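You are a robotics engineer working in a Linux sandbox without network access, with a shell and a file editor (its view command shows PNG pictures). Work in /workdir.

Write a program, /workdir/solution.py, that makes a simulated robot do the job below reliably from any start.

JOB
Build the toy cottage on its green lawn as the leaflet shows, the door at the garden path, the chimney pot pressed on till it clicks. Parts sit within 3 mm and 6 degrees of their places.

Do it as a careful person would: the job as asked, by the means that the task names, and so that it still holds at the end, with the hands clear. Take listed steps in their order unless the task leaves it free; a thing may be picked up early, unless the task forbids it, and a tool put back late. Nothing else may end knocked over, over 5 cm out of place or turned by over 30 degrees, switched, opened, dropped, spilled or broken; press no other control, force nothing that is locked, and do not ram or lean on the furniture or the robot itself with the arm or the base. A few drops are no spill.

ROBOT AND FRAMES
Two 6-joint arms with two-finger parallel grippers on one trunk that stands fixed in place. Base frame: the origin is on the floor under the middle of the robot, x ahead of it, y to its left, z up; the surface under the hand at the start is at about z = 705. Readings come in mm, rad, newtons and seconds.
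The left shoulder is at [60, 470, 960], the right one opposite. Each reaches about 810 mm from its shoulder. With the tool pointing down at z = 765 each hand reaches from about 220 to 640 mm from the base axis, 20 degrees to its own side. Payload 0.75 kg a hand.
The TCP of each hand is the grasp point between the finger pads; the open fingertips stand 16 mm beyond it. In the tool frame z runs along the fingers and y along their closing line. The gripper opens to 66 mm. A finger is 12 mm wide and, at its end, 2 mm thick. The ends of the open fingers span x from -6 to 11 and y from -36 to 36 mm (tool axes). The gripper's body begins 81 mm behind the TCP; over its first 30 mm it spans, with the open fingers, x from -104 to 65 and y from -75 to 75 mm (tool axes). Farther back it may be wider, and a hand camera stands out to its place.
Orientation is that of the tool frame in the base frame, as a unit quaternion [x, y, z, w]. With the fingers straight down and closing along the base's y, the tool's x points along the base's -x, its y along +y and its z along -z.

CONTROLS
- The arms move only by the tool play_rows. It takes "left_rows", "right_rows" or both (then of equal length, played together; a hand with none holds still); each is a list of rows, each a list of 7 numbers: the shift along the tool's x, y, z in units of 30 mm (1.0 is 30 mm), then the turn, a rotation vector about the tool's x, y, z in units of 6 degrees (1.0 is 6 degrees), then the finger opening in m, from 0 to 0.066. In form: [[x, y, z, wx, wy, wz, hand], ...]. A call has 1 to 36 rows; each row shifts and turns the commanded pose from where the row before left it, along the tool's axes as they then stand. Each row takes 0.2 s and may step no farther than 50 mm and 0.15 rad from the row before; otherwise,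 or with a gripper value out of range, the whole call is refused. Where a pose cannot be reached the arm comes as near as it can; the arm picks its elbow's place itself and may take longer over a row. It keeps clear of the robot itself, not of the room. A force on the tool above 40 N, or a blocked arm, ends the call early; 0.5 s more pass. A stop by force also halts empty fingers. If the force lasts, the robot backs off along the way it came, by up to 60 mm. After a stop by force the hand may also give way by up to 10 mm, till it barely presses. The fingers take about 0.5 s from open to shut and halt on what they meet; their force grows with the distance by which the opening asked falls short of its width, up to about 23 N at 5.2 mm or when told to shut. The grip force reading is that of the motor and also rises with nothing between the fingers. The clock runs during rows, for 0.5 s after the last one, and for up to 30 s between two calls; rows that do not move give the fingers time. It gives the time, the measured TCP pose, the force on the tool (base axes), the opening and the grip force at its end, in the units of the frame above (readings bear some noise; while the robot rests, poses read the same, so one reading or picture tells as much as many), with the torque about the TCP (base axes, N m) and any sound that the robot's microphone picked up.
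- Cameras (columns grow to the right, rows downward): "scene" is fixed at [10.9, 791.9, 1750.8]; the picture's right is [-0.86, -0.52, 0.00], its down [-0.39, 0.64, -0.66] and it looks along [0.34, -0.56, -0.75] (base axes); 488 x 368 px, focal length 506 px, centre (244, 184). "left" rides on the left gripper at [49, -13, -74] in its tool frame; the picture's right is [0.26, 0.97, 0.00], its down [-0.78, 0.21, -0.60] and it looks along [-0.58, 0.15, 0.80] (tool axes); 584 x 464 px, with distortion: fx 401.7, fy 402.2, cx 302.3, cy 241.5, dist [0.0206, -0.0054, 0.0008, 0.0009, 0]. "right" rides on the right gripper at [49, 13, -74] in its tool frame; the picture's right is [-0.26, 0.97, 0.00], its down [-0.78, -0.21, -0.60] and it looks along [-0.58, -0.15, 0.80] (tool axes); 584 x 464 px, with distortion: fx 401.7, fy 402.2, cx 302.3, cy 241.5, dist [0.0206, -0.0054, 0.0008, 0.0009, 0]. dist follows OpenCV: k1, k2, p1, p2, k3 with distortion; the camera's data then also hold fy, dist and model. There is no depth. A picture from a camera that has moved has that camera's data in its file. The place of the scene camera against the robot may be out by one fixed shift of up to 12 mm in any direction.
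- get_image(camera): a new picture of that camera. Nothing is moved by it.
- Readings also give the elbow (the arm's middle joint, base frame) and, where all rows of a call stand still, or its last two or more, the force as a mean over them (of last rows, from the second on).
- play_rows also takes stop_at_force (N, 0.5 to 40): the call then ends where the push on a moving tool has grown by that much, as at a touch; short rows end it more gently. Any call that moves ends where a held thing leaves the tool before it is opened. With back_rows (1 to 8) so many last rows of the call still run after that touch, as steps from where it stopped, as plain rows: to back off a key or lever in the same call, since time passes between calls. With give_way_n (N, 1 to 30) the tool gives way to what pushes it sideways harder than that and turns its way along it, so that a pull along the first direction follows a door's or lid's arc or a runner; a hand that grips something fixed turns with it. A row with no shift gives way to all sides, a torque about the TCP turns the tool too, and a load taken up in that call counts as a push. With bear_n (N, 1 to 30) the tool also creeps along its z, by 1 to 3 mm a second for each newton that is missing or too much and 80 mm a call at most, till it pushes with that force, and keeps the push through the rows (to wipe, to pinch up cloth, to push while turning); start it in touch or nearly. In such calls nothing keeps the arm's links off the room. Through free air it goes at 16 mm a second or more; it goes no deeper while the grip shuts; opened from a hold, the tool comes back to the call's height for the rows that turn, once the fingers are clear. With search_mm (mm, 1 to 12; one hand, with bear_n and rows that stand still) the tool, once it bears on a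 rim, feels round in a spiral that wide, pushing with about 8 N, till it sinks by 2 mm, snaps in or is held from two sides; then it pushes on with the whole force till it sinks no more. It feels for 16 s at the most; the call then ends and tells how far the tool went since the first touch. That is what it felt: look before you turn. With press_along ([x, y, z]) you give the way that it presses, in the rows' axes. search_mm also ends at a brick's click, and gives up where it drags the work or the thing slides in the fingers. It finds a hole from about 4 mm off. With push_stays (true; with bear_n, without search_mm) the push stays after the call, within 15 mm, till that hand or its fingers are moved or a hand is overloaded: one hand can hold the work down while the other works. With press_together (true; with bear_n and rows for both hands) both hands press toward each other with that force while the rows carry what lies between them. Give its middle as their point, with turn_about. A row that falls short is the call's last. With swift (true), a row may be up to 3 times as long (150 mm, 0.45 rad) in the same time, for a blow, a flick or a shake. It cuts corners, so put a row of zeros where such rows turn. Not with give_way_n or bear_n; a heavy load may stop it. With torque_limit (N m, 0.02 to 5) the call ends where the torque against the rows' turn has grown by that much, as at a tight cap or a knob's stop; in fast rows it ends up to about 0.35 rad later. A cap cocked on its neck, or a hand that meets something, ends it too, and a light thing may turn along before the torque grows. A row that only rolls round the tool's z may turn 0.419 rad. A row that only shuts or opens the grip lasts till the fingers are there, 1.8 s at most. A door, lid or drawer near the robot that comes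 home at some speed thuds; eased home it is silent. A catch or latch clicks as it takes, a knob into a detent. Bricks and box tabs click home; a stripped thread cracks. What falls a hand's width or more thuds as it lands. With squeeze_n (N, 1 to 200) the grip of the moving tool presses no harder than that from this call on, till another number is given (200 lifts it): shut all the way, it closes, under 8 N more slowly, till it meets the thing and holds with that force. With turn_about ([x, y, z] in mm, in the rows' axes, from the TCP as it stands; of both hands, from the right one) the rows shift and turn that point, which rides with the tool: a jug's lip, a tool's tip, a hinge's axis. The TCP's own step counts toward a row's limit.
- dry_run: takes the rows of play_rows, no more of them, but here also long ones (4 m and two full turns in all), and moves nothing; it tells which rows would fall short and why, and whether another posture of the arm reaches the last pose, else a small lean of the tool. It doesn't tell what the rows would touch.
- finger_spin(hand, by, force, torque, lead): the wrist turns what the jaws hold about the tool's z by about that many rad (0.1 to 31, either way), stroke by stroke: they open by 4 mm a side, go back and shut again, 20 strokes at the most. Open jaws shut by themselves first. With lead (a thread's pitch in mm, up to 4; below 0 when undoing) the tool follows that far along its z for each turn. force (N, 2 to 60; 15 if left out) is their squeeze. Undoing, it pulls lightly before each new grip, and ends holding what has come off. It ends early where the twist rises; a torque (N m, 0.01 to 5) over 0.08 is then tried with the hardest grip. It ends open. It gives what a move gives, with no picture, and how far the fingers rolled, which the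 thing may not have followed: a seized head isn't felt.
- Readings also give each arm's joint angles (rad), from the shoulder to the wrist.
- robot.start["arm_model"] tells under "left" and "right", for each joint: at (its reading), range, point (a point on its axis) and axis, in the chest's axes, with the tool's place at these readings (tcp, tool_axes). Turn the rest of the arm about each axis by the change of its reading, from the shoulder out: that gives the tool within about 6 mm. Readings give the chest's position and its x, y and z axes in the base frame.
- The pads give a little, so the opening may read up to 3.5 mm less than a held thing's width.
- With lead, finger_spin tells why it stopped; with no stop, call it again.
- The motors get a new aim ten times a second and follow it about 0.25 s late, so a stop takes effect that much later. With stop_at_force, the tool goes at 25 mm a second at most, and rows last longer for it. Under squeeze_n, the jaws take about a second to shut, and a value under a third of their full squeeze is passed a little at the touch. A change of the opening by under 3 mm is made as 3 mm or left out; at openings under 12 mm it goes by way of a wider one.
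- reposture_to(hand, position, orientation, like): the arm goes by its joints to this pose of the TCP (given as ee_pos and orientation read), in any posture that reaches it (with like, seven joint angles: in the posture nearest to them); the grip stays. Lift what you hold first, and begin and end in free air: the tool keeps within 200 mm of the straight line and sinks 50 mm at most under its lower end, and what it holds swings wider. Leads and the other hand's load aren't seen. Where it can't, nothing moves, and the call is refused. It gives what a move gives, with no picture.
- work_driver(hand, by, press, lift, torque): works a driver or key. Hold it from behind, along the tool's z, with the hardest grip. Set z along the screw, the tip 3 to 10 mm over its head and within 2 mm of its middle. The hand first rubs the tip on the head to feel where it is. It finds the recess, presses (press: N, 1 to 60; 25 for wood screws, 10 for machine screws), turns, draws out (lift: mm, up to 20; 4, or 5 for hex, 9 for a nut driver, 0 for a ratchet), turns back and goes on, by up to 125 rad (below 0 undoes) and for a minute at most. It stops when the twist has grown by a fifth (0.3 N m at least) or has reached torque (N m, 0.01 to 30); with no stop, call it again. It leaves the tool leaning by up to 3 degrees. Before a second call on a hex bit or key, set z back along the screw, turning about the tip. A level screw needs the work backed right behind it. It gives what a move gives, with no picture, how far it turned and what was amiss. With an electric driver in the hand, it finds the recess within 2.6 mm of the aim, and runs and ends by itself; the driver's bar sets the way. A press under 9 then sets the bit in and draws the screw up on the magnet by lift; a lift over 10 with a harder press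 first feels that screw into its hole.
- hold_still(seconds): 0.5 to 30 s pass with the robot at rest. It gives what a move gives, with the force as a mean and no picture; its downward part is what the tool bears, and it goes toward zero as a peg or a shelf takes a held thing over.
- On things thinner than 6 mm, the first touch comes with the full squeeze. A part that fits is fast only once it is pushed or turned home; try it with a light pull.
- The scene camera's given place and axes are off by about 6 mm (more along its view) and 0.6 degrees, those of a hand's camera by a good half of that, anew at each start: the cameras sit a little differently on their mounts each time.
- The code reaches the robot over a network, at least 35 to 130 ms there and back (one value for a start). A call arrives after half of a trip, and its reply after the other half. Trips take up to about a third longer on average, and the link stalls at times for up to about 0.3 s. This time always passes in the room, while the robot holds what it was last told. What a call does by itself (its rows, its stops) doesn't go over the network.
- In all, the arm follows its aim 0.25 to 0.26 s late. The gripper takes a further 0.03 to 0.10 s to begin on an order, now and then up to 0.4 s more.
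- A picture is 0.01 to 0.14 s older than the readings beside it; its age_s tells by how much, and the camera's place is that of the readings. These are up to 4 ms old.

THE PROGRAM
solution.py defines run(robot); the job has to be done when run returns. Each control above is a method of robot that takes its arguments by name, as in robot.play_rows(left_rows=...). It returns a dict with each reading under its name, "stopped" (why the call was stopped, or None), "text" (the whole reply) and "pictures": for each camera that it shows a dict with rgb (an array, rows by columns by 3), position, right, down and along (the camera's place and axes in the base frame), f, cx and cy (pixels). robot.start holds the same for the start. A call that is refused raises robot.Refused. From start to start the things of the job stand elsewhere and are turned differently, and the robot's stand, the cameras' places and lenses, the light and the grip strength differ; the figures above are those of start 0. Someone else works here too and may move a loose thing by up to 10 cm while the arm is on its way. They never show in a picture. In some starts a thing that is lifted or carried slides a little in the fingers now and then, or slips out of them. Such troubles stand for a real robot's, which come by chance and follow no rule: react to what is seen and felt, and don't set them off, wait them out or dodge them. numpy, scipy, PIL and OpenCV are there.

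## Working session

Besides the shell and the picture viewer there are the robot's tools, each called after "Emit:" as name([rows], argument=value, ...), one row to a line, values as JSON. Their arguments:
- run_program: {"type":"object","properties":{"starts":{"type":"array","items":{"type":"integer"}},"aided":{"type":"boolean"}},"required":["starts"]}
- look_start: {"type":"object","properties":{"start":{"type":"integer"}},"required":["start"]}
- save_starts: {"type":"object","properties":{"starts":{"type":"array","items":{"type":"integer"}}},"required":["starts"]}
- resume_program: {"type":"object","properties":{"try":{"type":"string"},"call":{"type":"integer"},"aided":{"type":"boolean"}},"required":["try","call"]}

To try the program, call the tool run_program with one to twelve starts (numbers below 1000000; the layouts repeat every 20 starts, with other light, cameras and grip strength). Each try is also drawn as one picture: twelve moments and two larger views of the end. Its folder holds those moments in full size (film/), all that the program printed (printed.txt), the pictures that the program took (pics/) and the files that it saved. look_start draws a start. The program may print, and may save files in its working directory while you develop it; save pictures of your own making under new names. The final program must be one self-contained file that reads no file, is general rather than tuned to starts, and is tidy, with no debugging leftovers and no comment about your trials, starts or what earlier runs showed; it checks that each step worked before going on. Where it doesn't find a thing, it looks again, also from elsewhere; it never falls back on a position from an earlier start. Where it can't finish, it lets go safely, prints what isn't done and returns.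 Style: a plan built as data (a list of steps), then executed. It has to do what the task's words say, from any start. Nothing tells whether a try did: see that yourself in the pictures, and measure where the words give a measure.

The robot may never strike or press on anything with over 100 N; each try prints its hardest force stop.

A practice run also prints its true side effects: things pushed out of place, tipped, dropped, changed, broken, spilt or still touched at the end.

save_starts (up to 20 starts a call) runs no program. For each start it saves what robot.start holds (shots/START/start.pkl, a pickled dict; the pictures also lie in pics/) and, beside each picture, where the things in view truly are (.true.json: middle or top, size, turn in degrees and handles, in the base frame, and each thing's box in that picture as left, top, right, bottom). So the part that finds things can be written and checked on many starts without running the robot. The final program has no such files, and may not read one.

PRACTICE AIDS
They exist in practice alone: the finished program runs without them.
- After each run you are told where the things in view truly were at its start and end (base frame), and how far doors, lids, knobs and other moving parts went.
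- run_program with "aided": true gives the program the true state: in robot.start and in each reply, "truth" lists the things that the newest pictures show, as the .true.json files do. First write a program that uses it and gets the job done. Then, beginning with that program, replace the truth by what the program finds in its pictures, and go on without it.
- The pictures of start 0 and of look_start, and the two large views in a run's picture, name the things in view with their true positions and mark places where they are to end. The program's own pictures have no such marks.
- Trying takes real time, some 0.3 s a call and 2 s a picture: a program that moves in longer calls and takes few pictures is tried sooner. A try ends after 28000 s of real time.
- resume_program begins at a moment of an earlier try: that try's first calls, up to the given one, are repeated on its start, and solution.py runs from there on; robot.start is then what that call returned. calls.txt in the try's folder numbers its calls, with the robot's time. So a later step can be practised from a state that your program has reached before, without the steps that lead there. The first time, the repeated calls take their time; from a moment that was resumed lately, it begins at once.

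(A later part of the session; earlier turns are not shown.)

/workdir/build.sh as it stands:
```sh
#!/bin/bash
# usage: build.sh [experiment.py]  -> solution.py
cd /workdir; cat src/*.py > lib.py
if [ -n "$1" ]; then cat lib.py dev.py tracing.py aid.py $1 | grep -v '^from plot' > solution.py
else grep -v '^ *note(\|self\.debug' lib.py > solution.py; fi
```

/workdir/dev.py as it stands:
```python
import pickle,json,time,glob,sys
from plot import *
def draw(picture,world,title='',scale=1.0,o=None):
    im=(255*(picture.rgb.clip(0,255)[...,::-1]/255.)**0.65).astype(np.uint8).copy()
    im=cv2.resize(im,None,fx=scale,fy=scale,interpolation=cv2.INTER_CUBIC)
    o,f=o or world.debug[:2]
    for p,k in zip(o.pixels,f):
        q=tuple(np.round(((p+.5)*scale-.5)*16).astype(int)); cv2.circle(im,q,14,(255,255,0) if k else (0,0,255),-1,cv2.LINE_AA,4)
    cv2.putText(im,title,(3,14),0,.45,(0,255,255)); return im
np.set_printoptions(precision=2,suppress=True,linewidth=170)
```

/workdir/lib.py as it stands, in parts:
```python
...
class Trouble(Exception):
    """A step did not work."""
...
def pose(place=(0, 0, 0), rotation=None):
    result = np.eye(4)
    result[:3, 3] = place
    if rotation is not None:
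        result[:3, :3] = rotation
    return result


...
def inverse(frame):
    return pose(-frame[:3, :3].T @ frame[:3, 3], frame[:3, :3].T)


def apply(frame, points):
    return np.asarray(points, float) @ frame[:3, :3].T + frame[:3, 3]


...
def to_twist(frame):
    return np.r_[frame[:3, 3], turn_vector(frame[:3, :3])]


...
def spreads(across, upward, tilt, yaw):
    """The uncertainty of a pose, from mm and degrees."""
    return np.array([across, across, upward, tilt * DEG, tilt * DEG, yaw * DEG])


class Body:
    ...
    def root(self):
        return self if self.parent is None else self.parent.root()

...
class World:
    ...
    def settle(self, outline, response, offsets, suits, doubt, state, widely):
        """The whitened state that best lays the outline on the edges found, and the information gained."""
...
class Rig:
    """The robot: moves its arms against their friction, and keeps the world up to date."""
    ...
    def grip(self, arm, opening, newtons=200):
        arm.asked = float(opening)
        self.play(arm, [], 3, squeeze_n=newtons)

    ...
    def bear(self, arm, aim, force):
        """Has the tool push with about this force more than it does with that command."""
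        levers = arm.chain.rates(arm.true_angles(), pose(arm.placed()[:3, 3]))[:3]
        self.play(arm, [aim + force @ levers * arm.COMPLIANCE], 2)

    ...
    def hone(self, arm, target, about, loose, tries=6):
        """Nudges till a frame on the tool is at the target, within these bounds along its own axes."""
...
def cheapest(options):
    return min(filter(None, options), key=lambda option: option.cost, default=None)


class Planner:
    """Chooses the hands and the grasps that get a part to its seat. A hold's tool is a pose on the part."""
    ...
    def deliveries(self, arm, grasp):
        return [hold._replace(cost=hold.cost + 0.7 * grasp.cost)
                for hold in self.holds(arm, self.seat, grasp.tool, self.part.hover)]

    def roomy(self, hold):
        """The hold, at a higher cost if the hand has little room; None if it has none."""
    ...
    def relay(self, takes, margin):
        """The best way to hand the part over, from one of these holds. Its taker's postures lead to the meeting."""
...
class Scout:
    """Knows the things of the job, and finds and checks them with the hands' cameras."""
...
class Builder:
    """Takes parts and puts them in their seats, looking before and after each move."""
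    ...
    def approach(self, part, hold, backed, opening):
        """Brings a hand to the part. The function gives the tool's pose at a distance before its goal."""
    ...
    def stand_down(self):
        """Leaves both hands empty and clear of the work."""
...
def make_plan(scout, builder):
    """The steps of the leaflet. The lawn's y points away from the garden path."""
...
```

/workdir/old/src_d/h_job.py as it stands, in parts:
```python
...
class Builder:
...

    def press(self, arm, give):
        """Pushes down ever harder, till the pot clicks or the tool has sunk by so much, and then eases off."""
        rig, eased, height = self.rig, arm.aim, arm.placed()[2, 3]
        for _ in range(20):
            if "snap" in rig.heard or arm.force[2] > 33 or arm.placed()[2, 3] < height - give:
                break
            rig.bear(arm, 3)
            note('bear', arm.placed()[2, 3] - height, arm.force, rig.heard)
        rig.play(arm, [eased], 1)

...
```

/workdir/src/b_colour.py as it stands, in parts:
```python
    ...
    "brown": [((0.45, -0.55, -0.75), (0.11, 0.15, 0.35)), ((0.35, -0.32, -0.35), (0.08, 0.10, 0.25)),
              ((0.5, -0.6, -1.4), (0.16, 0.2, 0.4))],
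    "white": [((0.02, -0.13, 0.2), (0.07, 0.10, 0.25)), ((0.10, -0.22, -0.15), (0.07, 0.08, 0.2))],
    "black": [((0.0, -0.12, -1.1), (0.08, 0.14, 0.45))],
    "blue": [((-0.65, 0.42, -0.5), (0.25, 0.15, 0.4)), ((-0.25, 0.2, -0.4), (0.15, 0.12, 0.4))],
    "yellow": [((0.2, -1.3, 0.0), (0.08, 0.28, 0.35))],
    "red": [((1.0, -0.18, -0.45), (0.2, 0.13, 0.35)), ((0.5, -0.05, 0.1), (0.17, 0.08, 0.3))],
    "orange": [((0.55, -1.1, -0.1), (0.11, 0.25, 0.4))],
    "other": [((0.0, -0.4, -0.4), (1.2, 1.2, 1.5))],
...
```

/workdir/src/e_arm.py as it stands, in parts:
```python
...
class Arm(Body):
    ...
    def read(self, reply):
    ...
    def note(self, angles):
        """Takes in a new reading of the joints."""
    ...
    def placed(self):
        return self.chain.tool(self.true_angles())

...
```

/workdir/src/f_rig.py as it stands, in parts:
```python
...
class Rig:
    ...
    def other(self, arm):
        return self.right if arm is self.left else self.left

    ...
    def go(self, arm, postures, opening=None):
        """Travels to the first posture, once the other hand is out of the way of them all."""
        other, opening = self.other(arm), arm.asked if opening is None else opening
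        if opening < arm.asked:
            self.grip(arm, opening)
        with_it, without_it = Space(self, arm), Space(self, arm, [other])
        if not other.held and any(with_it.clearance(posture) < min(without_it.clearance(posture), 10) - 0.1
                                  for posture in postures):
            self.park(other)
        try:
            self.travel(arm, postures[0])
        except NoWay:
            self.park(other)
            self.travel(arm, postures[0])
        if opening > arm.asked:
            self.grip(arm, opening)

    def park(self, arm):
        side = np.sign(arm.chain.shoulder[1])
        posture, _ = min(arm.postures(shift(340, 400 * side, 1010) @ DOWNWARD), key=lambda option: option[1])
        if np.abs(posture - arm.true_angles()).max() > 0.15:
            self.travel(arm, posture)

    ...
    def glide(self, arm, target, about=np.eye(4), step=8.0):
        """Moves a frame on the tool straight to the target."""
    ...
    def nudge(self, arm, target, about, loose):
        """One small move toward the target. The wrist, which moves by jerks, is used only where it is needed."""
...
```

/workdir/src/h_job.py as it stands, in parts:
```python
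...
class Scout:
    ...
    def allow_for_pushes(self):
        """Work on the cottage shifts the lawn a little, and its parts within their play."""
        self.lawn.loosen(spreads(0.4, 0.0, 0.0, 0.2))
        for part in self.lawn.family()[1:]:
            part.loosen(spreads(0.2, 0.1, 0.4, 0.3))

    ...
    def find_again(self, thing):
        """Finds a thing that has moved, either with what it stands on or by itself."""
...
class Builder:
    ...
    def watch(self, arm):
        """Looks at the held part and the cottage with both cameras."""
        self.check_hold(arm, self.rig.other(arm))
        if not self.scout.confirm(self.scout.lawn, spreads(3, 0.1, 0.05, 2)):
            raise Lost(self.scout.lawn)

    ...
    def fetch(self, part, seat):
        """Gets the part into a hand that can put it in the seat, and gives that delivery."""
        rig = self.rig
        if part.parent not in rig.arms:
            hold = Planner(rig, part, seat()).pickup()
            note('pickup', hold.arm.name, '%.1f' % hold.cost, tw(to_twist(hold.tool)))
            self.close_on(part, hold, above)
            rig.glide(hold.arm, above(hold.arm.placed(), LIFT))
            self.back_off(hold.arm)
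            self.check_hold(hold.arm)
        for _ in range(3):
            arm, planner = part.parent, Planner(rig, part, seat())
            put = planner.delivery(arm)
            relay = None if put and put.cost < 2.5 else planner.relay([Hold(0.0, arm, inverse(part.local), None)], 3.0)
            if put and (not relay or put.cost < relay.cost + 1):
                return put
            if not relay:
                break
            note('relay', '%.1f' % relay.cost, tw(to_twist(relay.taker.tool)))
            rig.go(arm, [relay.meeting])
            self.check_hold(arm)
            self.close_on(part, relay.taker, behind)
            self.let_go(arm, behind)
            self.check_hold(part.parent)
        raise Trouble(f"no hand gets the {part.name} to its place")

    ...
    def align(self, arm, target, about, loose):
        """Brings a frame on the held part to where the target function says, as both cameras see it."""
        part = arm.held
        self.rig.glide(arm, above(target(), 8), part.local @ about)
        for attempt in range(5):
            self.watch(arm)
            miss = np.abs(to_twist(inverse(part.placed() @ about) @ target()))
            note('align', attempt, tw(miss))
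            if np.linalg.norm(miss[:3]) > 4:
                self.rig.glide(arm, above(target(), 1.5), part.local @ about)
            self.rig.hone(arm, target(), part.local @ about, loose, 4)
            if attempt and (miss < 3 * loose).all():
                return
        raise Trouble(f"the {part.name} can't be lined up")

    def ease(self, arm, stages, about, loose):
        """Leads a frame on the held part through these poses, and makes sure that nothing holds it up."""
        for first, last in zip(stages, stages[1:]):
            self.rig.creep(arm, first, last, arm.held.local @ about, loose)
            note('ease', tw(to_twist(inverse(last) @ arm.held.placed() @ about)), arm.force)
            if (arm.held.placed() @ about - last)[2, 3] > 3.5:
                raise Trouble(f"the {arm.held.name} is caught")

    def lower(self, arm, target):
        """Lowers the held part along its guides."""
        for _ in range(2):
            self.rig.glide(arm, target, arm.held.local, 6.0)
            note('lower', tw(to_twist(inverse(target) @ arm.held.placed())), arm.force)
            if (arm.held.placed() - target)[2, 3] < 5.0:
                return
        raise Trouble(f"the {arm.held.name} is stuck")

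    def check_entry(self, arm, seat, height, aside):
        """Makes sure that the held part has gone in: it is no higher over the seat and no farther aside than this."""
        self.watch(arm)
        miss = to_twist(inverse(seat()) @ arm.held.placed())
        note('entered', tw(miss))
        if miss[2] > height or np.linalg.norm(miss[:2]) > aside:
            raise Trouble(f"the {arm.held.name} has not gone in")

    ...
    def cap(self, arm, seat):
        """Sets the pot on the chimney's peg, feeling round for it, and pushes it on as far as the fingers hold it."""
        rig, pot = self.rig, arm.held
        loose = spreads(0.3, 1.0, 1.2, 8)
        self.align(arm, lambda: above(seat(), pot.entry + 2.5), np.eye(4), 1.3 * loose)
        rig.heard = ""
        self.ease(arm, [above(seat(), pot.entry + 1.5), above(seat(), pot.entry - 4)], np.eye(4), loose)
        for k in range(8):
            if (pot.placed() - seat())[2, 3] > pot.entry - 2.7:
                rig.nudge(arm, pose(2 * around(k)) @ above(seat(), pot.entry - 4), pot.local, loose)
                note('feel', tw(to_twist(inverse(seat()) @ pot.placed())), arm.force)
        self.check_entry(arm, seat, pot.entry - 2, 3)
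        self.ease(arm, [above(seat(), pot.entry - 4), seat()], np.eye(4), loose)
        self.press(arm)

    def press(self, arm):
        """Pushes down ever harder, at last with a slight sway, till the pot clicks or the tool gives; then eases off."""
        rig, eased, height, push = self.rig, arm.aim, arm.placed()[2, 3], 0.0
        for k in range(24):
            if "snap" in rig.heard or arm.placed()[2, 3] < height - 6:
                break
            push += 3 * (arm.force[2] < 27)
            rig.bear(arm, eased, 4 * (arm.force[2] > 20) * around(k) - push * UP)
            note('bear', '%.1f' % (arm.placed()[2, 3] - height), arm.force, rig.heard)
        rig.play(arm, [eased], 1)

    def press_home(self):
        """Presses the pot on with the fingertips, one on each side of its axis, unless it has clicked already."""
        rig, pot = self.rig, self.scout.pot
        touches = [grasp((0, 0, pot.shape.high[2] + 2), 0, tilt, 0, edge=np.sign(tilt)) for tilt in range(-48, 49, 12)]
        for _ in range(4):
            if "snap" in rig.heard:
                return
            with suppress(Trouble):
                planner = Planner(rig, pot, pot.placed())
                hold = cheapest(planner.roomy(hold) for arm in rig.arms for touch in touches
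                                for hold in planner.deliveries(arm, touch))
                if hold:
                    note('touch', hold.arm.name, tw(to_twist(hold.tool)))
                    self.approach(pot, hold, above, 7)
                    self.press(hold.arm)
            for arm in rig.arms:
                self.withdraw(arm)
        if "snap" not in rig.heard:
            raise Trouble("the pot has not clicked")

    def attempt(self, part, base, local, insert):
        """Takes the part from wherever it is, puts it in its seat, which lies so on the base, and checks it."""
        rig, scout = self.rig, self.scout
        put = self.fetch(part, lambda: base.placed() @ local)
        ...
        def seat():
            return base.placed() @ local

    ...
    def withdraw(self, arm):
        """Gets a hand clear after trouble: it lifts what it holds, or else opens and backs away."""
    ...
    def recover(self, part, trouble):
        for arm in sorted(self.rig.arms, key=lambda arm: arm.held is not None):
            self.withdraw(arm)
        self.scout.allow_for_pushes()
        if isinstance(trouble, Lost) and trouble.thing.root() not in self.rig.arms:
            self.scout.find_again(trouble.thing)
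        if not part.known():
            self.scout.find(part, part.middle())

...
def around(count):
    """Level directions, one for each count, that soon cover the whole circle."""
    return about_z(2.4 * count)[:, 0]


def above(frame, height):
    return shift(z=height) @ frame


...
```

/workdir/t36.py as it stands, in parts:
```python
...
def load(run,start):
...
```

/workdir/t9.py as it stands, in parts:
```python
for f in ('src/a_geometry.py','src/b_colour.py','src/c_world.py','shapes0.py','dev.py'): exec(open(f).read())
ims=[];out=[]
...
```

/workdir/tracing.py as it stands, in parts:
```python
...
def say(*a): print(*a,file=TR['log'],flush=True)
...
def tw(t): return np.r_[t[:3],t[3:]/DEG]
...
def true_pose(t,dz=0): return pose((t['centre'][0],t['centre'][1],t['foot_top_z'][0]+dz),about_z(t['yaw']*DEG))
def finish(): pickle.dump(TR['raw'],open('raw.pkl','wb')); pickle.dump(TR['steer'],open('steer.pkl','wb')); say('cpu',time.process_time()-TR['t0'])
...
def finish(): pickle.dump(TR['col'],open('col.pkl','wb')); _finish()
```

```bash
cd /workdir && cat src/g_parts.py src/g_z_planner.py src/d_shapes.py ex11.py tracing.py
```

```text
# ---------------------------------------------------------------- the things of the job

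Grasp = namedtuple("Grasp", "tool cost")
NOWHERE = shift(z=-1000)


def grasp(point, way, tilt, depth, cost=0.0, edge=0):
    """The tool on a part: turned and leaning by these degrees, the fingertips that far beyond the point.

    With an edge, -1 or 1, that edge of the fingertips is aimed at the point, rather than their middle.
    """
    tool = shift(*point) @ spin(z=way * DEG) @ DOWNWARD @ spin(y=tilt * DEG) @ shift(4.7 * edge - 4.2, 0, depth - 16)
    return Grasp(tool, cost + (tilt / 40) ** 2 * (1.0 if tilt > 0 else 1.3))


class Thing(Body):
    """Something to be found: by its colour, in one of the ways that it can rest on the table or a tray."""

    def __init__(self, world, name, shape, colour, rests, unsure=3.0):
        """A rest is a pose over the table and how often it repeats in a turn; its height is unsure by so much."""
        super().__init__(world, name, None, NOWHERE, np.zeros(6), shape)
        self.colour, self.rests, self.unsure = colour, rests, unsure

    def middle(self):
        return apply(self.placed(), self.shape.middle)

    def known(self):
        return self.middle()[2] > TABLE / 2

    def family(self):
        """The thing and all that rides on it."""
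        return [self] + [member for body in self.world.bodies if body.parent is self for member in body.family()]

    def figure(self):
        """The shape that the thing shows, with all that rides on it."""
        back = inverse(self.placed())
        return Shape([Solid(apply(back @ member.placed(), solid.points), solid.colour)
                      for member in self.family() for solid in member.shape.solids if solid.weight])

    def look_alikes(self, placed):
        """The poses in which the thing would look much as in this one: end for end, if it is small."""
        middle = pose(apply(placed, self.shape.middle))
        return [middle @ spin(z=np.pi) @ inverse(middle) @ placed] if self.shape.radius < 30 and abs(placed[2, 2]) < 0.5 else []

    def upright(self):
        """A frame on the thing, at its middle, with the axes of the base."""
        return inverse(self.placed()) @ pose(self.middle())


class Part(Thing):
    """A piece of the cottage, with the ways to hold it and the turns that leave it the same."""

    def __init__(self, world, name, shape, colour, rests, width, grasps, turns, entry, hover):
        """The fingers span the width. The part is carried to the hover height over its seat; lowered from there,
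        it first meets something at the entry height."""
        super().__init__(world, name, shape, colour, [(shift(z=TRAY_FLOOR / 2) @ rest, n) for rest, n in rests])
        self.width, self.grasps, self.entry, self.hover = width, grasps, entry, hover
        self.twins = [spin(z=2 * np.pi * k / turns) for k in range(turns)]


def make_post(world):
    grasps = [grasp((0, 0, height), 0, tilt, 8, cost) for height, cost in ((85, 0.0), (90, 0.4), (55, 0.5), (42, 0.8))
              for tilt in range(-56, 81, 8)]
    rests = [(np.eye(4), 4), (shift(z=10) @ spin(y=90 * DEG), 2)]
    return Part(world, "post", post_shape(), "brown", rests, 20.0, grasps, 4, SOCKET_DEPTH, POST_HEIGHT + 12)


def make_panel(world, length, colour):
    grasps = [grasp((along, 0, 67), 0, tilt, 7, abs(along) / 40) for tilt in range(-56, 65, 8)
              for along in (-24, -16, -8, 0, 8, 16, 24)]
    rests = [(np.eye(4), 2), (shift(z=2.5) @ spin(x=90 * DEG), 1)]
    return Part(world, f"{colour} panel", panel_shape(length, colour), colour, rests, 5.0, grasps, 2,
                POST_HEIGHT - SOCKET_DEPTH, POST_HEIGHT + 9)


def make_roof(world):
    grasps = [grasp((0, 0, height), way, tilt, 6, cost) for way, height, cost in ((0, 62, 0.0), (90, 66, 0.4))
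              for tilt in range(-56, 57, 8)]
    return Part(world, "roof", roof_shape(), "red", [(np.eye(4), 2)], 27.7, grasps, 2, 8.0, 35.0)


def make_pot(world):
    grasps = [Grasp(grasp((0, 0, 12), 0, tilt, 5).tool, 0.3 * (tilt < 0)) for tilt in range(-90, 91, 10)]
    rests = [(np.eye(4), 24), (shift(z=8.9) @ spin(y=87 * DEG), 1), (shift(z=24) @ spin(y=np.pi), 24)]
    return Part(world, "pot", pot_shape(), "orange", rests, 17.8, grasps, 24, 8.7, 35.0)


# ---------------------------------------------------------------- choosing how to carry a part

Hold = namedtuple("Hold", "cost arm tool postures")
Relay = namedtuple("Relay", "cost giver meeting taker")
LIFT = 50.0


def cheapest(options):
    return min(filter(None, options), key=lambda option: option.cost, default=None)


class Planner:
    """Chooses the hands and the grasps that get a part to its seat. A hold's tool is a pose on the part."""

    RELAY_COST = 3.5

    def __init__(self, rig, part, seat):
        self.rig, self.part, self.seat = rig, part, seat
        self.rooms = {}

    def holds(self, arm, placed, tool, height):
        """The ways to come straight down from that height with this grasp, whatever may be in the way."""
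        result = []
        for twin in self.part.twins:
            for bottom, bottom_cost in arm.postures(placed @ twin @ tool):
                result += [Hold((bottom_cost + top_cost) / 2, arm, twin @ tool, np.linspace(top, bottom, 3))
                           for top, top_cost in arm.postures(shift(z=height) @ placed @ twin @ tool)
                           if np.abs(top - bottom).max() < 1.0]
        return result

    def pickups(self, arm, grasp):
        return [hold._replace(cost=0.6 * hold.cost + 0.3 * grasp.cost)
                for hold in self.holds(arm, self.part.placed(), grasp.tool, LIFT)]

    def deliveries(self, arm, grasp):
        return [hold._replace(cost=hold.cost + 0.7 * grasp.cost)
                for hold in self.holds(arm, self.seat, grasp.tool, self.part.hover)]

    def roomy(self, hold):
        """The hold, at a higher cost if the hand has little room; None if it has none."""
        key = hold.postures.tobytes()
        if key not in self.rooms:
            openings = self.part.width - 1, self.part.width + 12
            space = Space(self.rig, hold.arm, [self.rig.other(hold.arm), self.part], openings)
            self.rooms[key] = space.clearance(hold.postures[2])
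            if self.rooms[key] > 0.5:
                self.rooms[key] = min(self.rooms[key], *map(space.clearance, hold.postures[:2]))
        room = self.rooms[key]
        return hold._replace(cost=hold.cost + max(0.0, 1 - room / 4)) if room > 0.5 else None

    def delivery(self, arm):
        """The best way to the seat with the part as the arm holds it."""
        return cheapest(self.roomy(hold._replace(cost=hold.cost + 0.05 * np.abs(hold.postures[0] - arm.angles).sum()))
                        for hold in self.deliveries(arm, Grasp(inverse(self.part.local), 0.0)))

    def pickup(self):
        """The best hold by which to take the part, to be seated by the same hand or else by the other one."""
        pairs, takes = [], []
        for arm, grasp in itertools.product(self.rig.arms, self.part.grasps):
            pickups = self.pickups(arm, grasp)
            takes += pickups
            pairs += [(take.cost + put.cost + 0.05 * np.abs(put.postures[0] - take.postures[0]).sum(), take, put)
                      for put in (self.deliveries(arm, grasp) if pickups else ()) for take in pickups]
        best = Hold(np.inf, None, None, None)
        for cost, take, put in sorted(pairs, key=lambda pair: pair[0]):
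            if cost < best.cost and self.roomy(take) and self.roomy(put):
                cost += self.roomy(take).cost - take.cost + self.roomy(put).cost - put.cost
                best = cheapest([best, take._replace(cost=cost)])
        if best.cost > self.RELAY_COST:
            relay = self.relay(takes, 7.0)
            if relay:
                best = cheapest([best, relay.giver._replace(cost=relay.cost + self.RELAY_COST - 2)])
        if best.arm is None:
            raise Trouble(f"no hand reaches both the {self.part.name} and its place")
        return best

    def relay(self, takes, margin):
        """The best way to hand the part over, from one of these holds. Its taker's postures lead to the meeting."""
        puts = {arm: [put for grasp in self.part.grasps for put in self.deliveries(arm, grasp)]
                for arm in {self.rig.other(take.arm) for take in takes}}
        pairs = [(take.cost + put.cost, take, put, twin @ put.tool) for take in takes
                 for put in puts[self.rig.other(take.arm)] for twin in self.part.twins
                 if take.tool[:3, 2] @ twin[:3, :3] @ put.tool[:3, 2] < 0.45]
        relays = []
        for cost, take, put, tool in sorted(pairs, key=lambda pair: pair[0]):
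            if len(relays) < 6 and self.side_by_side(take, tool, margin) and self.roomy(put) \
                    and (take.arm.held or self.roomy(take)):
                relay = self.meeting(take, tool)
                relays.append(relay and relay._replace(cost=cost + relay.cost))
        return cheapest(relays)

    def side_by_side(self, take, tool, margin):
        """Whether the other hand has room on the part at this tool pose."""
        pieces, between = take.arm.pieces(self.part.width + 12), inverse(take.tool) @ tool
        return np.linalg.norm(between[:3, 3]) > 12 and all(
            one.distance(other, inverse(local) @ between @ other_local, 30) > margin + spare + other_spare
            for (one, local, spare), (other, other_local, other_spare) in itertools.product(pieces[::-1], repeat=2))

    def meeting(self, take, tool):
        """The best place for two hands to hold the part at once, between the shoulders."""
        giver, taker = take.arm, self.rig.other(take.arm)
        along = unit(take.tool[:3, 2] + tool[:3, 2])
        across = unit(tool[:3, 2] - take.tool[:3, 2]) * np.sign(giver.chain.shoulder[1])
        middle = pose((take.tool[:3, 3] + tool[:3, 3]) / 2, np.column_stack([np.cross(across, along), across, along]))
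        relays = []
        for x, y, roll, pitch in itertools.product((320, 380), (-50, 0, 50), (-20, 0, 20), (0, 20, 40)):
            placed = shift(x, y, 960) @ spin(x=roll * DEG) @ DOWNWARD @ spin(y=-pitch * DEG) @ inverse(middle)
            relays += [Relay((giver_cost + taker_cost) / 2, take, giver_posture, Hold(0.0, taker, tool, [taker_posture]))
                       for giver_posture, giver_cost in giver.postures(placed @ take.tool)
                       for taker_posture, taker_cost in taker.postures(placed @ tool @ shift(z=-LIFT))]
        return cheapest(relays)


# ---------------------------------------------------------------- the parts and the hands

SOCKET_DEPTH, POST_HEIGHT, PANEL_HEIGHT, CHIMNEY_HEIGHT, TRAY_FLOOR = 16.0, 99.0, 75.0, 73.3, 6.0
SOCKET = np.array([55.0, 40.0])
POST_SLOTS = [shift(95, y, TRAY_FLOOR) for y in (-78, -26, 26, 78)]
PANEL_SLOTS = [shift(-45, y, TRAY_FLOOR) for y in (-81, -27, 27, 81)]


def tray_shape(holders=()):
    rims = [box((-150, 150), (way * 122, way * 130), (0, 14)) for way in (1, -1)]
    rims += [box((way * 142, way * 150), (-130, 130), (0, 14)) for way in (1, -1)]
    floor = box((-150, 150), (-130, 130), (0, TRAY_FLOOR))
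    return Shape([Solid(points, "wood", 0) for points in (floor, *rims, *holders)])


def rack_shape():
    return tray_shape([box((72, 118), (-106, 106), (TRAY_FLOOR, 22))]
                      + [apply(slot, box((-25, 25), (-9, 9), (0, 13))) for slot in PANEL_SLOTS])


def lawn_shape():
    paint = (0, 0.05)
    daisies = ((72.6, -71.6), (42, -68.1), (-44.1, -71.6), (-76.8, -68.3))
    return Shape([Solid(rounded(95, 85, 12, (-22, 0)), "green", 0.5),
                  Solid(box((-42, 42), (-34, 34), paint), "wood"),
                  Solid(box((-15.5, 15.5), (-84.3, -34), paint), "white")]
                 + [Solid(disc(4.3, paint, x, y, 12), "white") for x, y in daisies])


def post_shape(half=10.0, groove=3.0, core=5.0, bevel=1.8):
    bar = np.vstack([box((groove, half), (groove, half), (bevel, POST_HEIGHT - bevel)),
                     box((groove + bevel, half - bevel), (groove + bevel, half - bevel), (0, POST_HEIGHT))])
    return Shape([Solid(box((-core, core), (-core, core), (0, POST_HEIGHT)), "brown")]
                 + [Solid(bar * (x, y, 1), "brown") for x, y in CORNERS])


def panel_shape(length, colour):
    return Shape([Solid(box((-length / 2, length / 2), (-2.5, 2.5), (0, PANEL_HEIGHT)), colour)])


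def roof_shape(half=82.0, wide=64.9, ridge=57.3, eave=9.6, thick=4.5, stack=13.85, top=73.3, peg=2.75, tip=82.0, bx=78.5, by=60.5, bz=8.0, gx=70.0):
    inward = thick * unit(np.array([0, eave - ridge, -wide]))
    slope = np.vstack([box((-half, half), (0,), (ridge, ridge - thick)), box((-half, half), (wide,), (eave,)),
                       box((-half, half), (wide,), (eave,)) + inward])
    gable = np.vstack([box((-gx, gx), (0,), (ridge - thick,)), box((-gx, gx), (-by + 2, by - 2), (bz,))])
    return Shape([Solid(slope, "red"), Solid(slope * (1, -1, 1), "red"), Solid(gable, "white", 0),
                  Solid(box((-bx, bx), (-by, by), (0, bz)), "wood", 0),
                  Solid(box((-stack, stack), (-stack, stack), (30, top)), "white"),
                  Solid(np.vstack([disc(peg, (top, tip - 1.5), sides=12), disc(peg - 1.4, (tip,), sides=12)]), "wood", 0.5)])


def pot_shape(body=8.9, rim=10.0, neck=20.0, top=24.0, bevel=0.5):
    return Shape([Solid(np.vstack([disc(body - bevel, (0,)), disc(body, (bevel, neck))]), "orange"),
                  Solid(np.vstack([disc(rim - bevel, (neck, top)), disc(rim, (neck + bevel, top - bevel))]), "orange")])


def finger_shape(side):
    root = box((-17.0, 18.8), (4.6, 21.9), (-30,))
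    blade = np.vstack([box((-0.5, 9.5), (0, 1.7), (16.1,)), root])
    heel = np.vstack([root + (0, 0, 0.5), box((-24, 28), (7, 28), (-48, -56)), box((-18, 20), (8, 28), (-80,))])
    return Shape([Solid(blade * (1, side, 1), "black"), Solid(heel * (1, side, 1), "black", 0)])


def palm_shape():
    block = [(x, y, z) for x, z in ((-90, -92), (-106, -112), (-66, -137), (-50, -112)) for y in (-23, 23)]
    return Shape([Solid(points, "black", 0) for points in (
        box((-16, 24), (-73, 73), (-78, -105)), block, box((-55, 24), (-22, 22), (-105, -140)),
        box((-28, 28), (-28, 28), (-140, -200)), box((24, 66), (-35, 35), (-66, -111)))])
_run=run
def run(robot):
  try: _run(robot)
  except Exception:
    import traceback; say(traceback.format_exc()); print('CRASH')
  finally: finish()
# ---- development tracing
TR={'raw':[],'n':0,'steer':[],'calls':0,'truth':None,'log':open('trace.txt','w'),'t0':time.process_time()}
def say(*a): print(*a,file=TR['log'],flush=True)
note=say
def tw(t): return np.r_[t[:3],t[3:]/DEG]
_match=World.match
def match(self,picture,camera,bodies,*a,**k):
    before=[b.placed() for b in bodies]; self.debug=None
    r=_match(self,picture,camera,bodies,*a,**k); TR['n']+=1
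    txt=' '.join('%s %.2f/%d'%(b.name,m.share,m.count) for b,m in r.items() if m.count>2)
    say('  match d%03d call %d'%(TR['n'],TR['calls']),camera.parent.name,txt)
    if self.debug and not TR.get('quiet'): cv2.imwrite('d%03d.jpg'%TR['n'],draw(picture,self,'%d %s'%(TR['n'],txt)),[1,90])
    return r
World.match=match
class Spy:
    def __init__(s,robot,rig): s.r=robot; s.rig=rig; s.Refused=robot.Refused; s.start=robot.start
    def __getattr__(s,control):
        def f(**k):
            try: r=getattr(s.r,control)(**k)
            except Exception as e: say('  REFUSED',control,str(e)[:100],k.get('hand'),np.round(k.get('position',0)),np.array(k.get('like',0))); raise
            if control=='get_image': return r
            TR['calls']+=1; TR['raw'].append((control,k,{a:b for a,b in r.items() if a not in ('pictures','truth','text')},[(a.aim,a.chain.own(r[a.name+'_joint angles'])) for a in s.rig.arms]))
            extra=[l for l in r['text'].split('\n') if l.strip() and 'joints allow' not in l and not l.startswith(('head pan','left_','right_','clock','chest','truth','left joints','right joints'))]
            if r['stopped'] or extra: say('  call',TR['calls'],control,'stopped',r['stopped'],str(extra)[:400])
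            return r
        return f
_init=Rig.__init__
def init(self,robot): _init(self,robot); self.robot=Spy(robot,self)
Rig.__init__=init
_shoot=Rig.shoot
def shoot(self,arm):
    TR['calls']+=1; p=_shoot(self,arm); TR['raw'].append(('shoot',arm.name,p.given,[(a.aim,a.angles) for a in self.arms])); return p
Rig.shoot=shoot
_steer=Rig.steer
def steer(self,arm,goals,*a,**k):
    a0,aim0=arm.angles,arm.aim; r=_steer(self,arm,goals,*a,**k); TR['steer'].append((arm.name,a0,aim0,goals[-1],arm.aim,arm.angles,arm.load,len(goals),arm.force)); return r
Rig.steer=steer
def truth(robot,name):
    return [t for t in robot.start['truth'] if name in t['name']]
def true_pose(t,dz=0): return pose((t['centre'][0],t['centre'][1],t['foot_top_z'][0]+dz),about_z(t['yaw']*DEG))
def finish(): pickle.dump(TR['raw'],open('raw.pkl','wb')); pickle.dump(TR['steer'],open('steer.pkl','wb')); say('cpu',time.process_time()-TR['t0'])
_look=Scout.look
TR['col']=[]
def look(self,*arms,without=()):
    _look(self,*arms,without=without)
    for k,arm in enumerate(arms):
        bodies=list(self.views[arm]); o=self.world.outline(arm.picture,arm.camera,bodies,without)
        TR['col'].append(dict(call=TR['calls']-len(arms)+k+1,arm=arm.name,tint=arm.picture.tint,o={a:np.float32(b) if b.dtype==float else b for a,b in o._asdict().items() if a!='per_twist'},names=[b.name for b in bodies],held=[b.root() in self.rig.arms for b in bodies],m=[tuple(self.views[arm][b]) for b in bodies]))
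Scout.look=look
_finish=finish
def finish(): pickle.dump(TR['col'],open('col.pkl','wb')); _finish()
```

```bash
cd /workdir && cp -r src old/src_e && python3 - <<'E'
import re
def sub(f,a,b):
    s=open(f).read(); assert s.count(a)==1,(f,a,s.count(a)); open(f,'w').write(s.replace(a,b))
f='src/b_colour.py'
sub(f,'''              ((0.5, -0.6, -1.4), (0.16, 0.2, 0.4))],''','''              ((0.5, -0.6, -1.4), (0.16, 0.2, 0.4)), ((0.27, -0.55, -0.8), (0.09, 0.15, 0.35))],''')
sub(f,'''((0.10, -0.22, -0.15), (0.07, 0.08, 0.2))],''','''((0.10, -0.22, -0.15), (0.07, 0.08, 0.2)),
              ((0.0, -0.2, -0.7), (0.12, 0.14, 0.45))],''')
sub(f,'''    "black": [((0.0, -0.12, -1.1), (0.08, 0.14, 0.45))],''','''    "black": [((0.0, -0.12, -1.1), (0.08, 0.14, 0.45)), ((0.2, -0.2, -1.3), (0.16, 0.14, 0.4)),
              ((0.03, -0.25, -1.1), (0.08, 0.14, 0.4))],''')
sub(f,'''(0.08, 0.28, 0.35))],''','''(0.08, 0.28, 0.35)), ((0.17, -0.8, 0.0), (0.06, 0.25, 0.4))],''')
sub(f,'''(0.11, 0.25, 0.4))],''','''(0.11, 0.25, 0.4)), ((0.42, -0.6, 0.0), (0.1, 0.25, 0.35)),
               ((0.65, -1.0, -1.0), (0.16, 0.35, 0.5))],''')
f='src/f_rig.py'
sub(f,'''        """Travels to the first posture, once the other hand is out of the way of them all."""''','''        """Travels to the first posture, once the other hand, if it is empty, is out of the way of them all."""''')
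sub(f,'''        except NoWay:
            self.park(other)
''','''        except NoWay:
            if other.held:
                raise
            self.park(other)
''')
f='src/h_job.py'
sub(f,'''            rig.go(arm, [relay.meeting])
''','''            rig.park(relay.taker.arm)
            rig.go(arm, [relay.meeting])
''')
sub(f,'''    def ease(self, arm, stages, about, loose):''','''    def settle(self, arm, target, about, loose, within):
        """Sways a frame on the held part round the target till it has sunk to within this height over it."""
        for count in range(8):
            if (arm.held.placed() @ about - target)[2, 3] < within:
                return
            self.rig.nudge(arm, pose(2 * around(count)) @ target, arm.held.local @ about, loose)
            note('feel', tw(to_twist(inverse(target) @ arm.held.placed() @ about)), arm.force)
        raise Trouble(f"the {arm.held.name} is caught")

    def ease(self, arm, stages, about, loose):''')
sub(f,'''            if (arm.held.placed() @ about - last)[2, 3] > 3.5:
                raise Trouble(f"the {arm.held.name} is caught")
''','''            self.settle(arm, last, about, loose, 3.0)
''')
sub(f,'''        for _ in range(2):
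            self.rig.glide(arm, target, arm.held.local, 6.0)
            note('lower', tw(to_twist(inverse(target) @ arm.held.placed())), arm.force)
            if (arm.held.placed() - target)[2, 3] < 5.0:
                return
        raise Trouble(f"the {arm.held.name} is stuck")
''','''        for _ in range(2):
            self.rig.glide(arm, target, arm.held.local, 6.0)
            note('lower', tw(to_twist(inverse(target) @ arm.held.placed())), arm.force)
            if (arm.held.placed() - target)[2, 3] < 5.0:
                return
        self.settle(arm, target, np.eye(4), spreads(0.5, 1.2, 0.7, 0.5), 5.0)
''')
sub(f,'''        self.ease(arm, [above(seat(), pot.entry + 1.5), above(seat(), pot.entry - 4)], np.eye(4), loose)
        for k in range(8):
            if (pot.placed() - seat())[2, 3] > pot.entry - 2.7:
                rig.nudge(arm, pose(2 * around(k)) @ above(seat(), pot.entry - 4), pot.local, loose)
                note('feel', tw(to_twist(inverse(seat()) @ pot.placed())), arm.force)
        self.check_entry(arm, seat, pot.entry - 2, 3)
        self.ease(arm, [above(seat(), pot.entry - 4), seat()], np.eye(4), loose)
        self.press(arm)
''','''        self.ease(arm, [above(seat(), pot.entry + 1.5), above(seat(), pot.entry - 5.5)], np.eye(4), loose)
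        self.check_entry(arm, seat, pot.entry - 2, 3)
        self.ease(arm, [above(seat(), pot.entry - 5.5), seat()], np.eye(4), loose)
        self.press(arm, 3)
''')
sub(f,'''    def press(self, arm):
        """Pushes down ever harder, at last with a slight sway, till the pot clicks or the tool gives; then eases off."""''','''    def press(self, arm, give):
        """Pushes down ever harder, at last with a slight sway, till the pot clicks or the tool has sunk this far."""''')
sub(f,'''height - 6:''','''height - give:''')
sub(f,'''self.press(hold.arm)''','''self.press(hold.arm, 6)''')
sub(f,'''        self.watch(arm)
        miss = to_twist(inverse(seat()) @ arm.held.placed())
''','''        self.scout.allow_for_pushes()
        self.watch(arm)
        miss = to_twist(inverse(seat()) @ arm.held.placed())
''')
sub(f,'''            self.withdraw(arm)
        self.scout.allow_for_pushes()
        if isinstance(trouble, Lost) and trouble.thing.root() not in self.rig.arms:
            self.scout.find_again(trouble.thing)
''','''            self.withdraw(arm)
        self.scout.allow_for_pushes()
        if isinstance(trouble, Lost) and trouble.thing.root() not in self.rig.arms:
            if part.parent in self.rig.arms:
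                self.rig.park(part.parent)
            self.scout.find_again(trouble.thing)
''')
E
cat aid.py tr.sh; cat start0/pics/000_scene.true.json 2>/dev/null | head -c 900; ls shots | head -3; cat src/e_arm.py
```

```text
def aid_setup(robot,pot=True):
    job=Scout(Rig(robot)); rig=job.rig; sp=spreads(1,.3,.3,1)
    job.lawn.put(None,true_pose(truth(robot,'lawn')[0],22),sp)
    tr=max(truth(robot,'tray'),key=lambda t:t['centre'][1]); job.rack.put(None,true_pose(tr),sp)
    job.roof.put(None,true_pose(truth(robot,'roof')[0]),sp)
    rig.back=job.rack.local[0,3]+150
    for t in truth(robot,'pot'):
        job.pot.put(None,pose(t['centre'],about_z(t['yaw']*DEG)@about_y(t['tilt']*DEG))@shift(z=-12),spreads(1,1,2,2))
    return job
#!/bin/bash
for d in /workdir/runs/$1*; do echo "#### $d"; grep -v '^  match\|^  File\|^    \|^   spot' $d/trace.txt | cut -c1-${2:-170}; done
0
1
10


# ---------------------------------------------------------------- the arms

class Chain:
    """The joints of one arm: waist, shoulder, elbow, forearm roll, wrist pitch and wrist roll."""

    JOINTS = [0, 1, 3, 4, 5, 6]
    THICKNESS = 42.0

    def __init__(self, model, chest):
        self.signs = np.where([1, 0, 0, 1, 0, 1], -np.sign(model["axis"][0][2]), 1)
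        points, angles = np.array(model["point"])[self.JOINTS], self.own(model["at"])
        self.limits = np.array(model["range"])[self.JOINTS]
        self.shoulder = points[1] + chest
        upper = about_z(angles[0]) @ (points[2] - points[1])
        self.bend = np.arctan2(upper[0], upper[2]) - angles[1]
        self.upper, self.fore, self.hand = np.linalg.norm([upper, points[4] - points[2], model["tcp"] - points[4]],
                                                          axis=1)

    def own(self, readings):
        """The six joint angles, counted the same way on both arms."""
        return np.array(readings)[self.JOINTS] * self.signs

    def links(self, angles):
        """The tool's pose, and a point on the axis of each joint and that axis."""
        waist = about_z(-angles[0])
        fore = waist @ about_y(angles[1] + angles[2])
        hand = fore @ about_z(-angles[3]) @ about_y(angles[4])
        elbow = self.shoulder + self.upper * (waist @ about_y(angles[1] + self.bend))[:, 2]
        wrist = elbow + self.fore * fore[:, 2]
        return (pose(wrist + self.hand * hand[:, 2], hand @ about_z(-angles[5])),
                np.array([self.shoulder, self.shoulder, elbow, wrist, wrist, wrist]),
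                np.array([-UP, waist[:, 1], waist[:, 1], -fore[:, 2], hand[:, 1], -hand[:, 2]]))

    def tool(self, angles):
        return self.links(angles)[0]

    def beads(self, angles):
        """Points along the upper arm and the forearm."""
        _, points, _ = self.links(angles)
        return np.vstack([np.linspace(points[1], points[2], 4)[2:], np.linspace(points[2], points[3], 7)[1:]])

    def rates(self, angles, frame):
        """The twist of the hand, in this frame, for a turn of each joint."""
        _, points, axes = self.links(angles)
        return adjoint(inverse(frame)) @ np.hstack([np.cross(points, axes), axes]).T

    def stretch(self, tool):
        """By how much the arm could be longer than it has to be for this pose of the tool."""
        return self.upper + self.fore - np.linalg.norm(tool[:3, 3] - self.hand * tool[:3, 2] - self.shoulder)

    def postures(self, tool):
        """The joint angles for a pose of the tool, with the wrist bent one way and the other."""
        wrist = tool[:3, 3] - self.hand * tool[:3, 2] - self.shoulder
        span = min(np.linalg.norm(wrist), self.upper + self.fore - 1e-6)
        slope, waist = np.arctan2(np.hypot(*wrist[:2]), wrist[2]), -np.arctan2(wrist[1], wrist[0])
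        upper, fore = (np.arccos(np.clip((span ** 2 + a ** 2 - b ** 2) / (2 * span * a), -1, 1))
                       for a, b in ((self.upper, self.fore), (self.fore, self.upper)))
        shoulder = slope - upper - self.bend
        rest = (about_z(-waist) @ about_y(slope + fore)).T @ tool[:3, :3]
        return np.array([(waist, shoulder, slope + fore - shoulder, -np.arctan2(way * rest[1, 2], way * rest[0, 2]),
                          way * np.arccos(np.clip(rest[2, 2], -1, 1)), -np.arctan2(way * rest[2, 1], -way * rest[2, 0]))
                         for way in (1, -1)])

    def nearest(self, tool, angles):
        postures = angles + (self.postures(tool) - angles + np.pi) % (2 * np.pi) - np.pi
        return postures[np.abs(postures - angles).sum(1).argmin()]

    def slack(self, angles):
        """The least distance of a joint from its limits."""
        return min((angles - self.limits[:, 0]).min(), (self.limits[:, 1] - angles).min())

    def awkwardness(self, angles):
        """Grows near a straight elbow, a straight wrist and the joints' limits, and with a twisted forearm."""
        straight = max(0.0, 1 - self.stretch(self.tool(angles)) / 40)
        return (2 * straight ** 2 + 2 * max(0.0, 1 - abs(angles[4]) / 0.6) ** 2
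                + 2 * max(0.0, 1 - self.slack(angles) / 0.35) ** 2 + 0.25 * angles[3] ** 2 + 0.3 * (angles[4] < 0))

    def loads(self, angles):
        """About how hard the arm's weight turns each joint, as a share of the most."""
        tool, points, axes = self.links(angles)
        weights = np.array([points[2], points[3], tool[:3, 3] - 110 * tool[:3, 2] - 8 * tool[:3, 0]])
        borne = np.array([[1, 1, 1], [1, 1, 1], [0, 1, 1], [0, 0, 1], [0, 0, 1], [0, 0, 1]])
        levers = (np.cross(weights - points[:, None], -UP) * axes[:, None]).sum(2)
        return (levers * borne).sum(1) / (1, 1500, 700, 90, 90, 90)


class Arm(Body):
    """One arm, as the pose of its tool. Its state is the error of its joint readings.

    That error has a fixed part, a part that grows with the load, and a part that wanders as the joints move.
    """

    FIXED = np.array([15, 20, 20, 45, 25, 25]) * 1e-3
    LOADED = np.array([0, 12, 12, 12, 12, 0]) * 1e-3
    WANDERING = np.array([2.5, 2.5, 2.5, 4, 4, 4]) * 1e-3
    WANDERING_SPAN = 0.4
    LAG = np.array([[2, -3, 0, 3, 1, 3], [-2, -5, -5, -3, -4, -3]]) * 1e-3
    LAG_LOADED = np.array([[0, -2, 0, -3, -3, 0], [0, -48, -6, -3, -3, 0]]) * 1e-3
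    COMPLIANCE = np.array([4.5, 3.5, 2.5, 6, 4, 6]) * 1e-6

    def __init__(self, world, side, start):
        super().__init__(world, side, None, np.zeros(18), np.r_[self.FIXED, self.LOADED, self.WANDERING], palm_shape())
        self.chain = Chain(start["arm_model"][side], np.array(start["chest position"]))
        self.angles = self.chain.own(start[f"{side}_joint angles"])
        self.opening, self.squeeze, self.force = 0.0, 0.0, np.zeros(3)
        self.tints = []
        self.picture = self.develop(start["pictures"][side])
        self.mounts = [inverse(self.reported(start)) @ self.picture.given]
        self.camera = Body(world, "camera", self, self.mounts[0], np.r_[2.5, 2.5, 3.5, np.full(3, 0.4 * DEG)])
        self.fingers = [Body(world, "finger", self, np.eye(4), spreads(0.1, 0.1, 0.05, 0.05), finger_shape(way))
                        for way in (1, -1)]
        self.read(start)
        self.aim, self.asked = self.angles, 66.0
        self.learnt, self.drift = np.zeros((2, 6)), np.zeros(6)
        self.held = None

    def develop(self, data):
        """Makes a picture ready. The first few ones tell the camera's colour cast and brightness."""
        picture = Picture(data)
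        tint = picture.wood_tint() if len(self.tints) < 5 else None
        if tint is not None:
            self.tints.append(tint)
        if self.tints:
            picture.tint = np.median(self.tints, 0)
        return picture

    def reported(self, reply):
        return pose(reply[f"{self.name}_ee_pos"], Rotation.from_quat(reply[f"{self.name}_orientation"]).as_matrix())

    def read(self, reply):
        angles = self.chain.own(reply[f"{self.name}_joint angles"])
        tool = self.chain.tool(angles)
        weights = 1 / np.repeat([0.12, 1.1e-3], 3)
        rates = self.chain.rates(angles, tool) * weights[:, None]
        miss = to_twist(inverse(tool) @ self.reported(reply)) * weights
        self.note(angles + np.linalg.solve(rates.T @ rates + np.eye(6) / 0.6e-3 ** 2, rates.T @ miss))
        opening = reply[f"{self.name}_opening"]
        for way, finger in zip((1, -1), self.fingers):
            finger.local = shift(y=way * (opening - self.opening) / 2) @ finger.local
        self.opening, self.squeeze = opening, reply[f"{self.name}_gripper_force"]
        self.force = np.array(reply[f"{self.name}_ft_force"])

    def expose(self, data):
        """Takes in a new picture, whose camera place tells where the joints have crept since the last reading."""
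        self.picture = self.develop(data)
        self.mounts.append(inverse(self.chain.tool(self.angles)) @ self.picture.given)
        first = self.mounts[0]
        mount = first @ from_twist(np.median([to_twist(inverse(first) @ mount) for mount in self.mounts[-15:]], 0))
        self.note(self.chain.nearest(self.picture.given @ inverse(mount), self.angles))

    def note(self, angles):
        """Takes in a new reading of the joints."""
        kept = np.exp(-np.linalg.norm(angles - self.angles) / self.WANDERING_SPAN)
        slot = slice(self.slot.start + 12, self.slot.stop)
        self.world.covariance[slot] *= kept
        self.world.covariance[:, slot] *= kept
        self.world.covariance[slot, slot] += np.diag((1 - kept ** 2) * self.WANDERING ** 2)
        self.local = self.local * np.repeat([1, 1, kept], 6)
        self.angles, self.load = angles, self.chain.loads(angles)

    def pieces(self, *openings):
        """The shapes of the hand at these openings, each with its pose on the tool and the room that it wants."""
        return [(self.shape, np.eye(4), 4.0)] + [(finger.shape, shift(y=way * opening / 2), 0.0) for opening in openings
                                                 for way, finger in zip((1, -1), self.fingers)]

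    def true_angles(self):
        return self.angles + self.local[:6] + self.local[6:12] * self.load + self.local[12:]

    def error_at(self, angles):
        """What the true angles will exceed the readings by, in about this posture."""
        kept = np.exp(-np.linalg.norm(angles - self.true_angles()) / self.WANDERING_SPAN)
        return self.local[:6] + self.local[6:12] * self.chain.loads(angles) + kept * self.local[12:]

    @contextmanager
    def imagined(self, posture):
        """Has the arm stand in this posture, in thought."""
        angles = self.angles
        self.angles = angles + posture - self.true_angles()
        try:
            yield
        finally:
            self.angles = angles

    def postures(self, tool):
        """The postures that give this pose of the tool and leave the joints room, each with its awkwardness."""
        if self.chain.stretch(tool) < 8:
            return []
        return [(posture, self.chain.awkwardness(posture)) for posture in self.chain.postures(tool)
                if self.chain.slack(posture) > 0.1 and abs(posture[4]) > 0.25]

    def lags(self, angles):
        """How far the command has to lie beyond a joint to move it forward, and to move it back."""
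        return self.LAG + self.LAG_LOADED * self.chain.loads(angles) + self.learnt + self.drift

    def learn(self, before):
        """Corrects the lags by how far the joints stayed behind their command on their way from these angles."""
        forward, back = surplus = np.clip(self.aim - self.angles - self.lags(self.angles), -0.01, 0.01)
        went_forward = (self.angles - before > 1.5e-3) | (forward > 0)
        went_back = ((self.angles - before < -1.5e-3) | (back < 0)) & ~went_forward
        surplus = surplus * (went_forward, went_back)
        self.learnt += 0.1 * surplus
        self.drift += 0.35 * surplus.sum(0)

    def placed(self):
        return self.chain.tool(self.true_angles())

    def response(self):
        twists = self.chain.rates(self.true_angles(), np.eye(4))
        result = np.zeros((6, len(self.world.covariance)))
        result[:, self.slot] = np.hstack([twists, twists * self.load, twists])
        return result

    def correct(self, error):
        self.local = self.local + error
```

```bash
cd /workdir && python3 - <<'E'
import json
d=json.load(open('shots/0/pics/000_scene.true.json'))
for t in (d if isinstance(d,list) else d.get('things',d))[:3]: print(t)
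E
cat > ex13.py <<'E'
def report(robot,scout,tag):
    tr=robot.get_image(camera='scene')['truth']
    lawn=[t for t in tr if 'lawn' in t['name']][0]; L=true_pose(lawn)
    out=[]
    for t in tr:
        if any(k in t['name'] for k in ('roof','post','pot','panel')):
            out.append('%s %s %.1f'%(t['name'][:9],np.round(apply(inverse(L),np.array(t['centre'],float)),1),(t['yaw']-lawn['yaw']+45)%90-45))
    say('TRUTH',tag,'lawn',lawn['centre'],lawn['yaw'],' | '.join(out))
    say('   believed roof',tw(to_twist(scout.roof.local)))
def run(robot):
  try:
    scout = Scout(Rig(robot)); builder = Builder(scout); rig=scout.rig
    for step in make_plan(scout, builder):
        note('=====', step.words); step.action(*step.arguments)
        if 'roof on' in step.words or 'check' in step.words: report(robot,scout,step.words)
    roof=scout.roof
    pl=Planner(rig,scout.pot,scout.pot.placed())
    hold=cheapest(pl.roomy(h) for arm in rig.arms for g in scout.pot.grasps for h in pl.deliveries(arm,g))
    arm=hold.arm
    for d in ((1,0,0),(-1,0,0),(0,1,0),(0,-1,0)):
        if d==(1,0,0): builder.approach(scout.pot,hold,above,34)
        rig.grip(arm,0); eased=arm.aim; p0=arm.placed()
        for f in (2,4,6,8):
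            rig.bear(arm,eased,f*scout.lawn.placed()[:3,:3]@np.array(d,float))
            say('push',d,f,np.round(arm.placed()[:3,3]-p0[:3,3],1),arm.force)
            if np.linalg.norm(arm.placed()[:3,3]-p0[:3,3])>5: break
        report(robot,scout,'pushed %s'%(d,))
        rig.grip(arm,34); report(robot,scout,'released')
        rig.glide(arm,p0); rig.hone(arm,p0,np.eye(4),spreads(0.7,0.8,0.8,0.8),3)
    builder.stand_down()
  except Exception:
    import traceback; say(traceback.format_exc()); print('CRASH')
  finally: finish()
E
./build.sh ex13.py && python3 -c "import solution"; rm -f trace.txt
```

```text
{'name': 'cottage lawn', 'centre': [441.0, -9.0, 716.0], 'size': [190.0, 170.0, 22.0], 'yaw': -101.0, 'tilt': 0, 'foot_top_z': [705.0, 727.0], 'box': [220, 144, 291, 214]}
{'name': 'grooved corner post', 'centre': [355.0, 195.0, 760.0], 'size': [20.0, 20.0, 99.0], 'yaw': -91.0, 'tilt': 0, 'foot_top_z': [711.0, 810.0], 'box': [248, 216, 260, 246]}
{'name': 'grooved corner post', 'centre': [407.0, 194.0, 760.0], 'size': [20.0, 20.0, 99.0], 'yaw': -91.0, 'tilt': 0, 'foot_top_z': [711.0, 810.0], 'box': [230, 207, 242, 237]}
```

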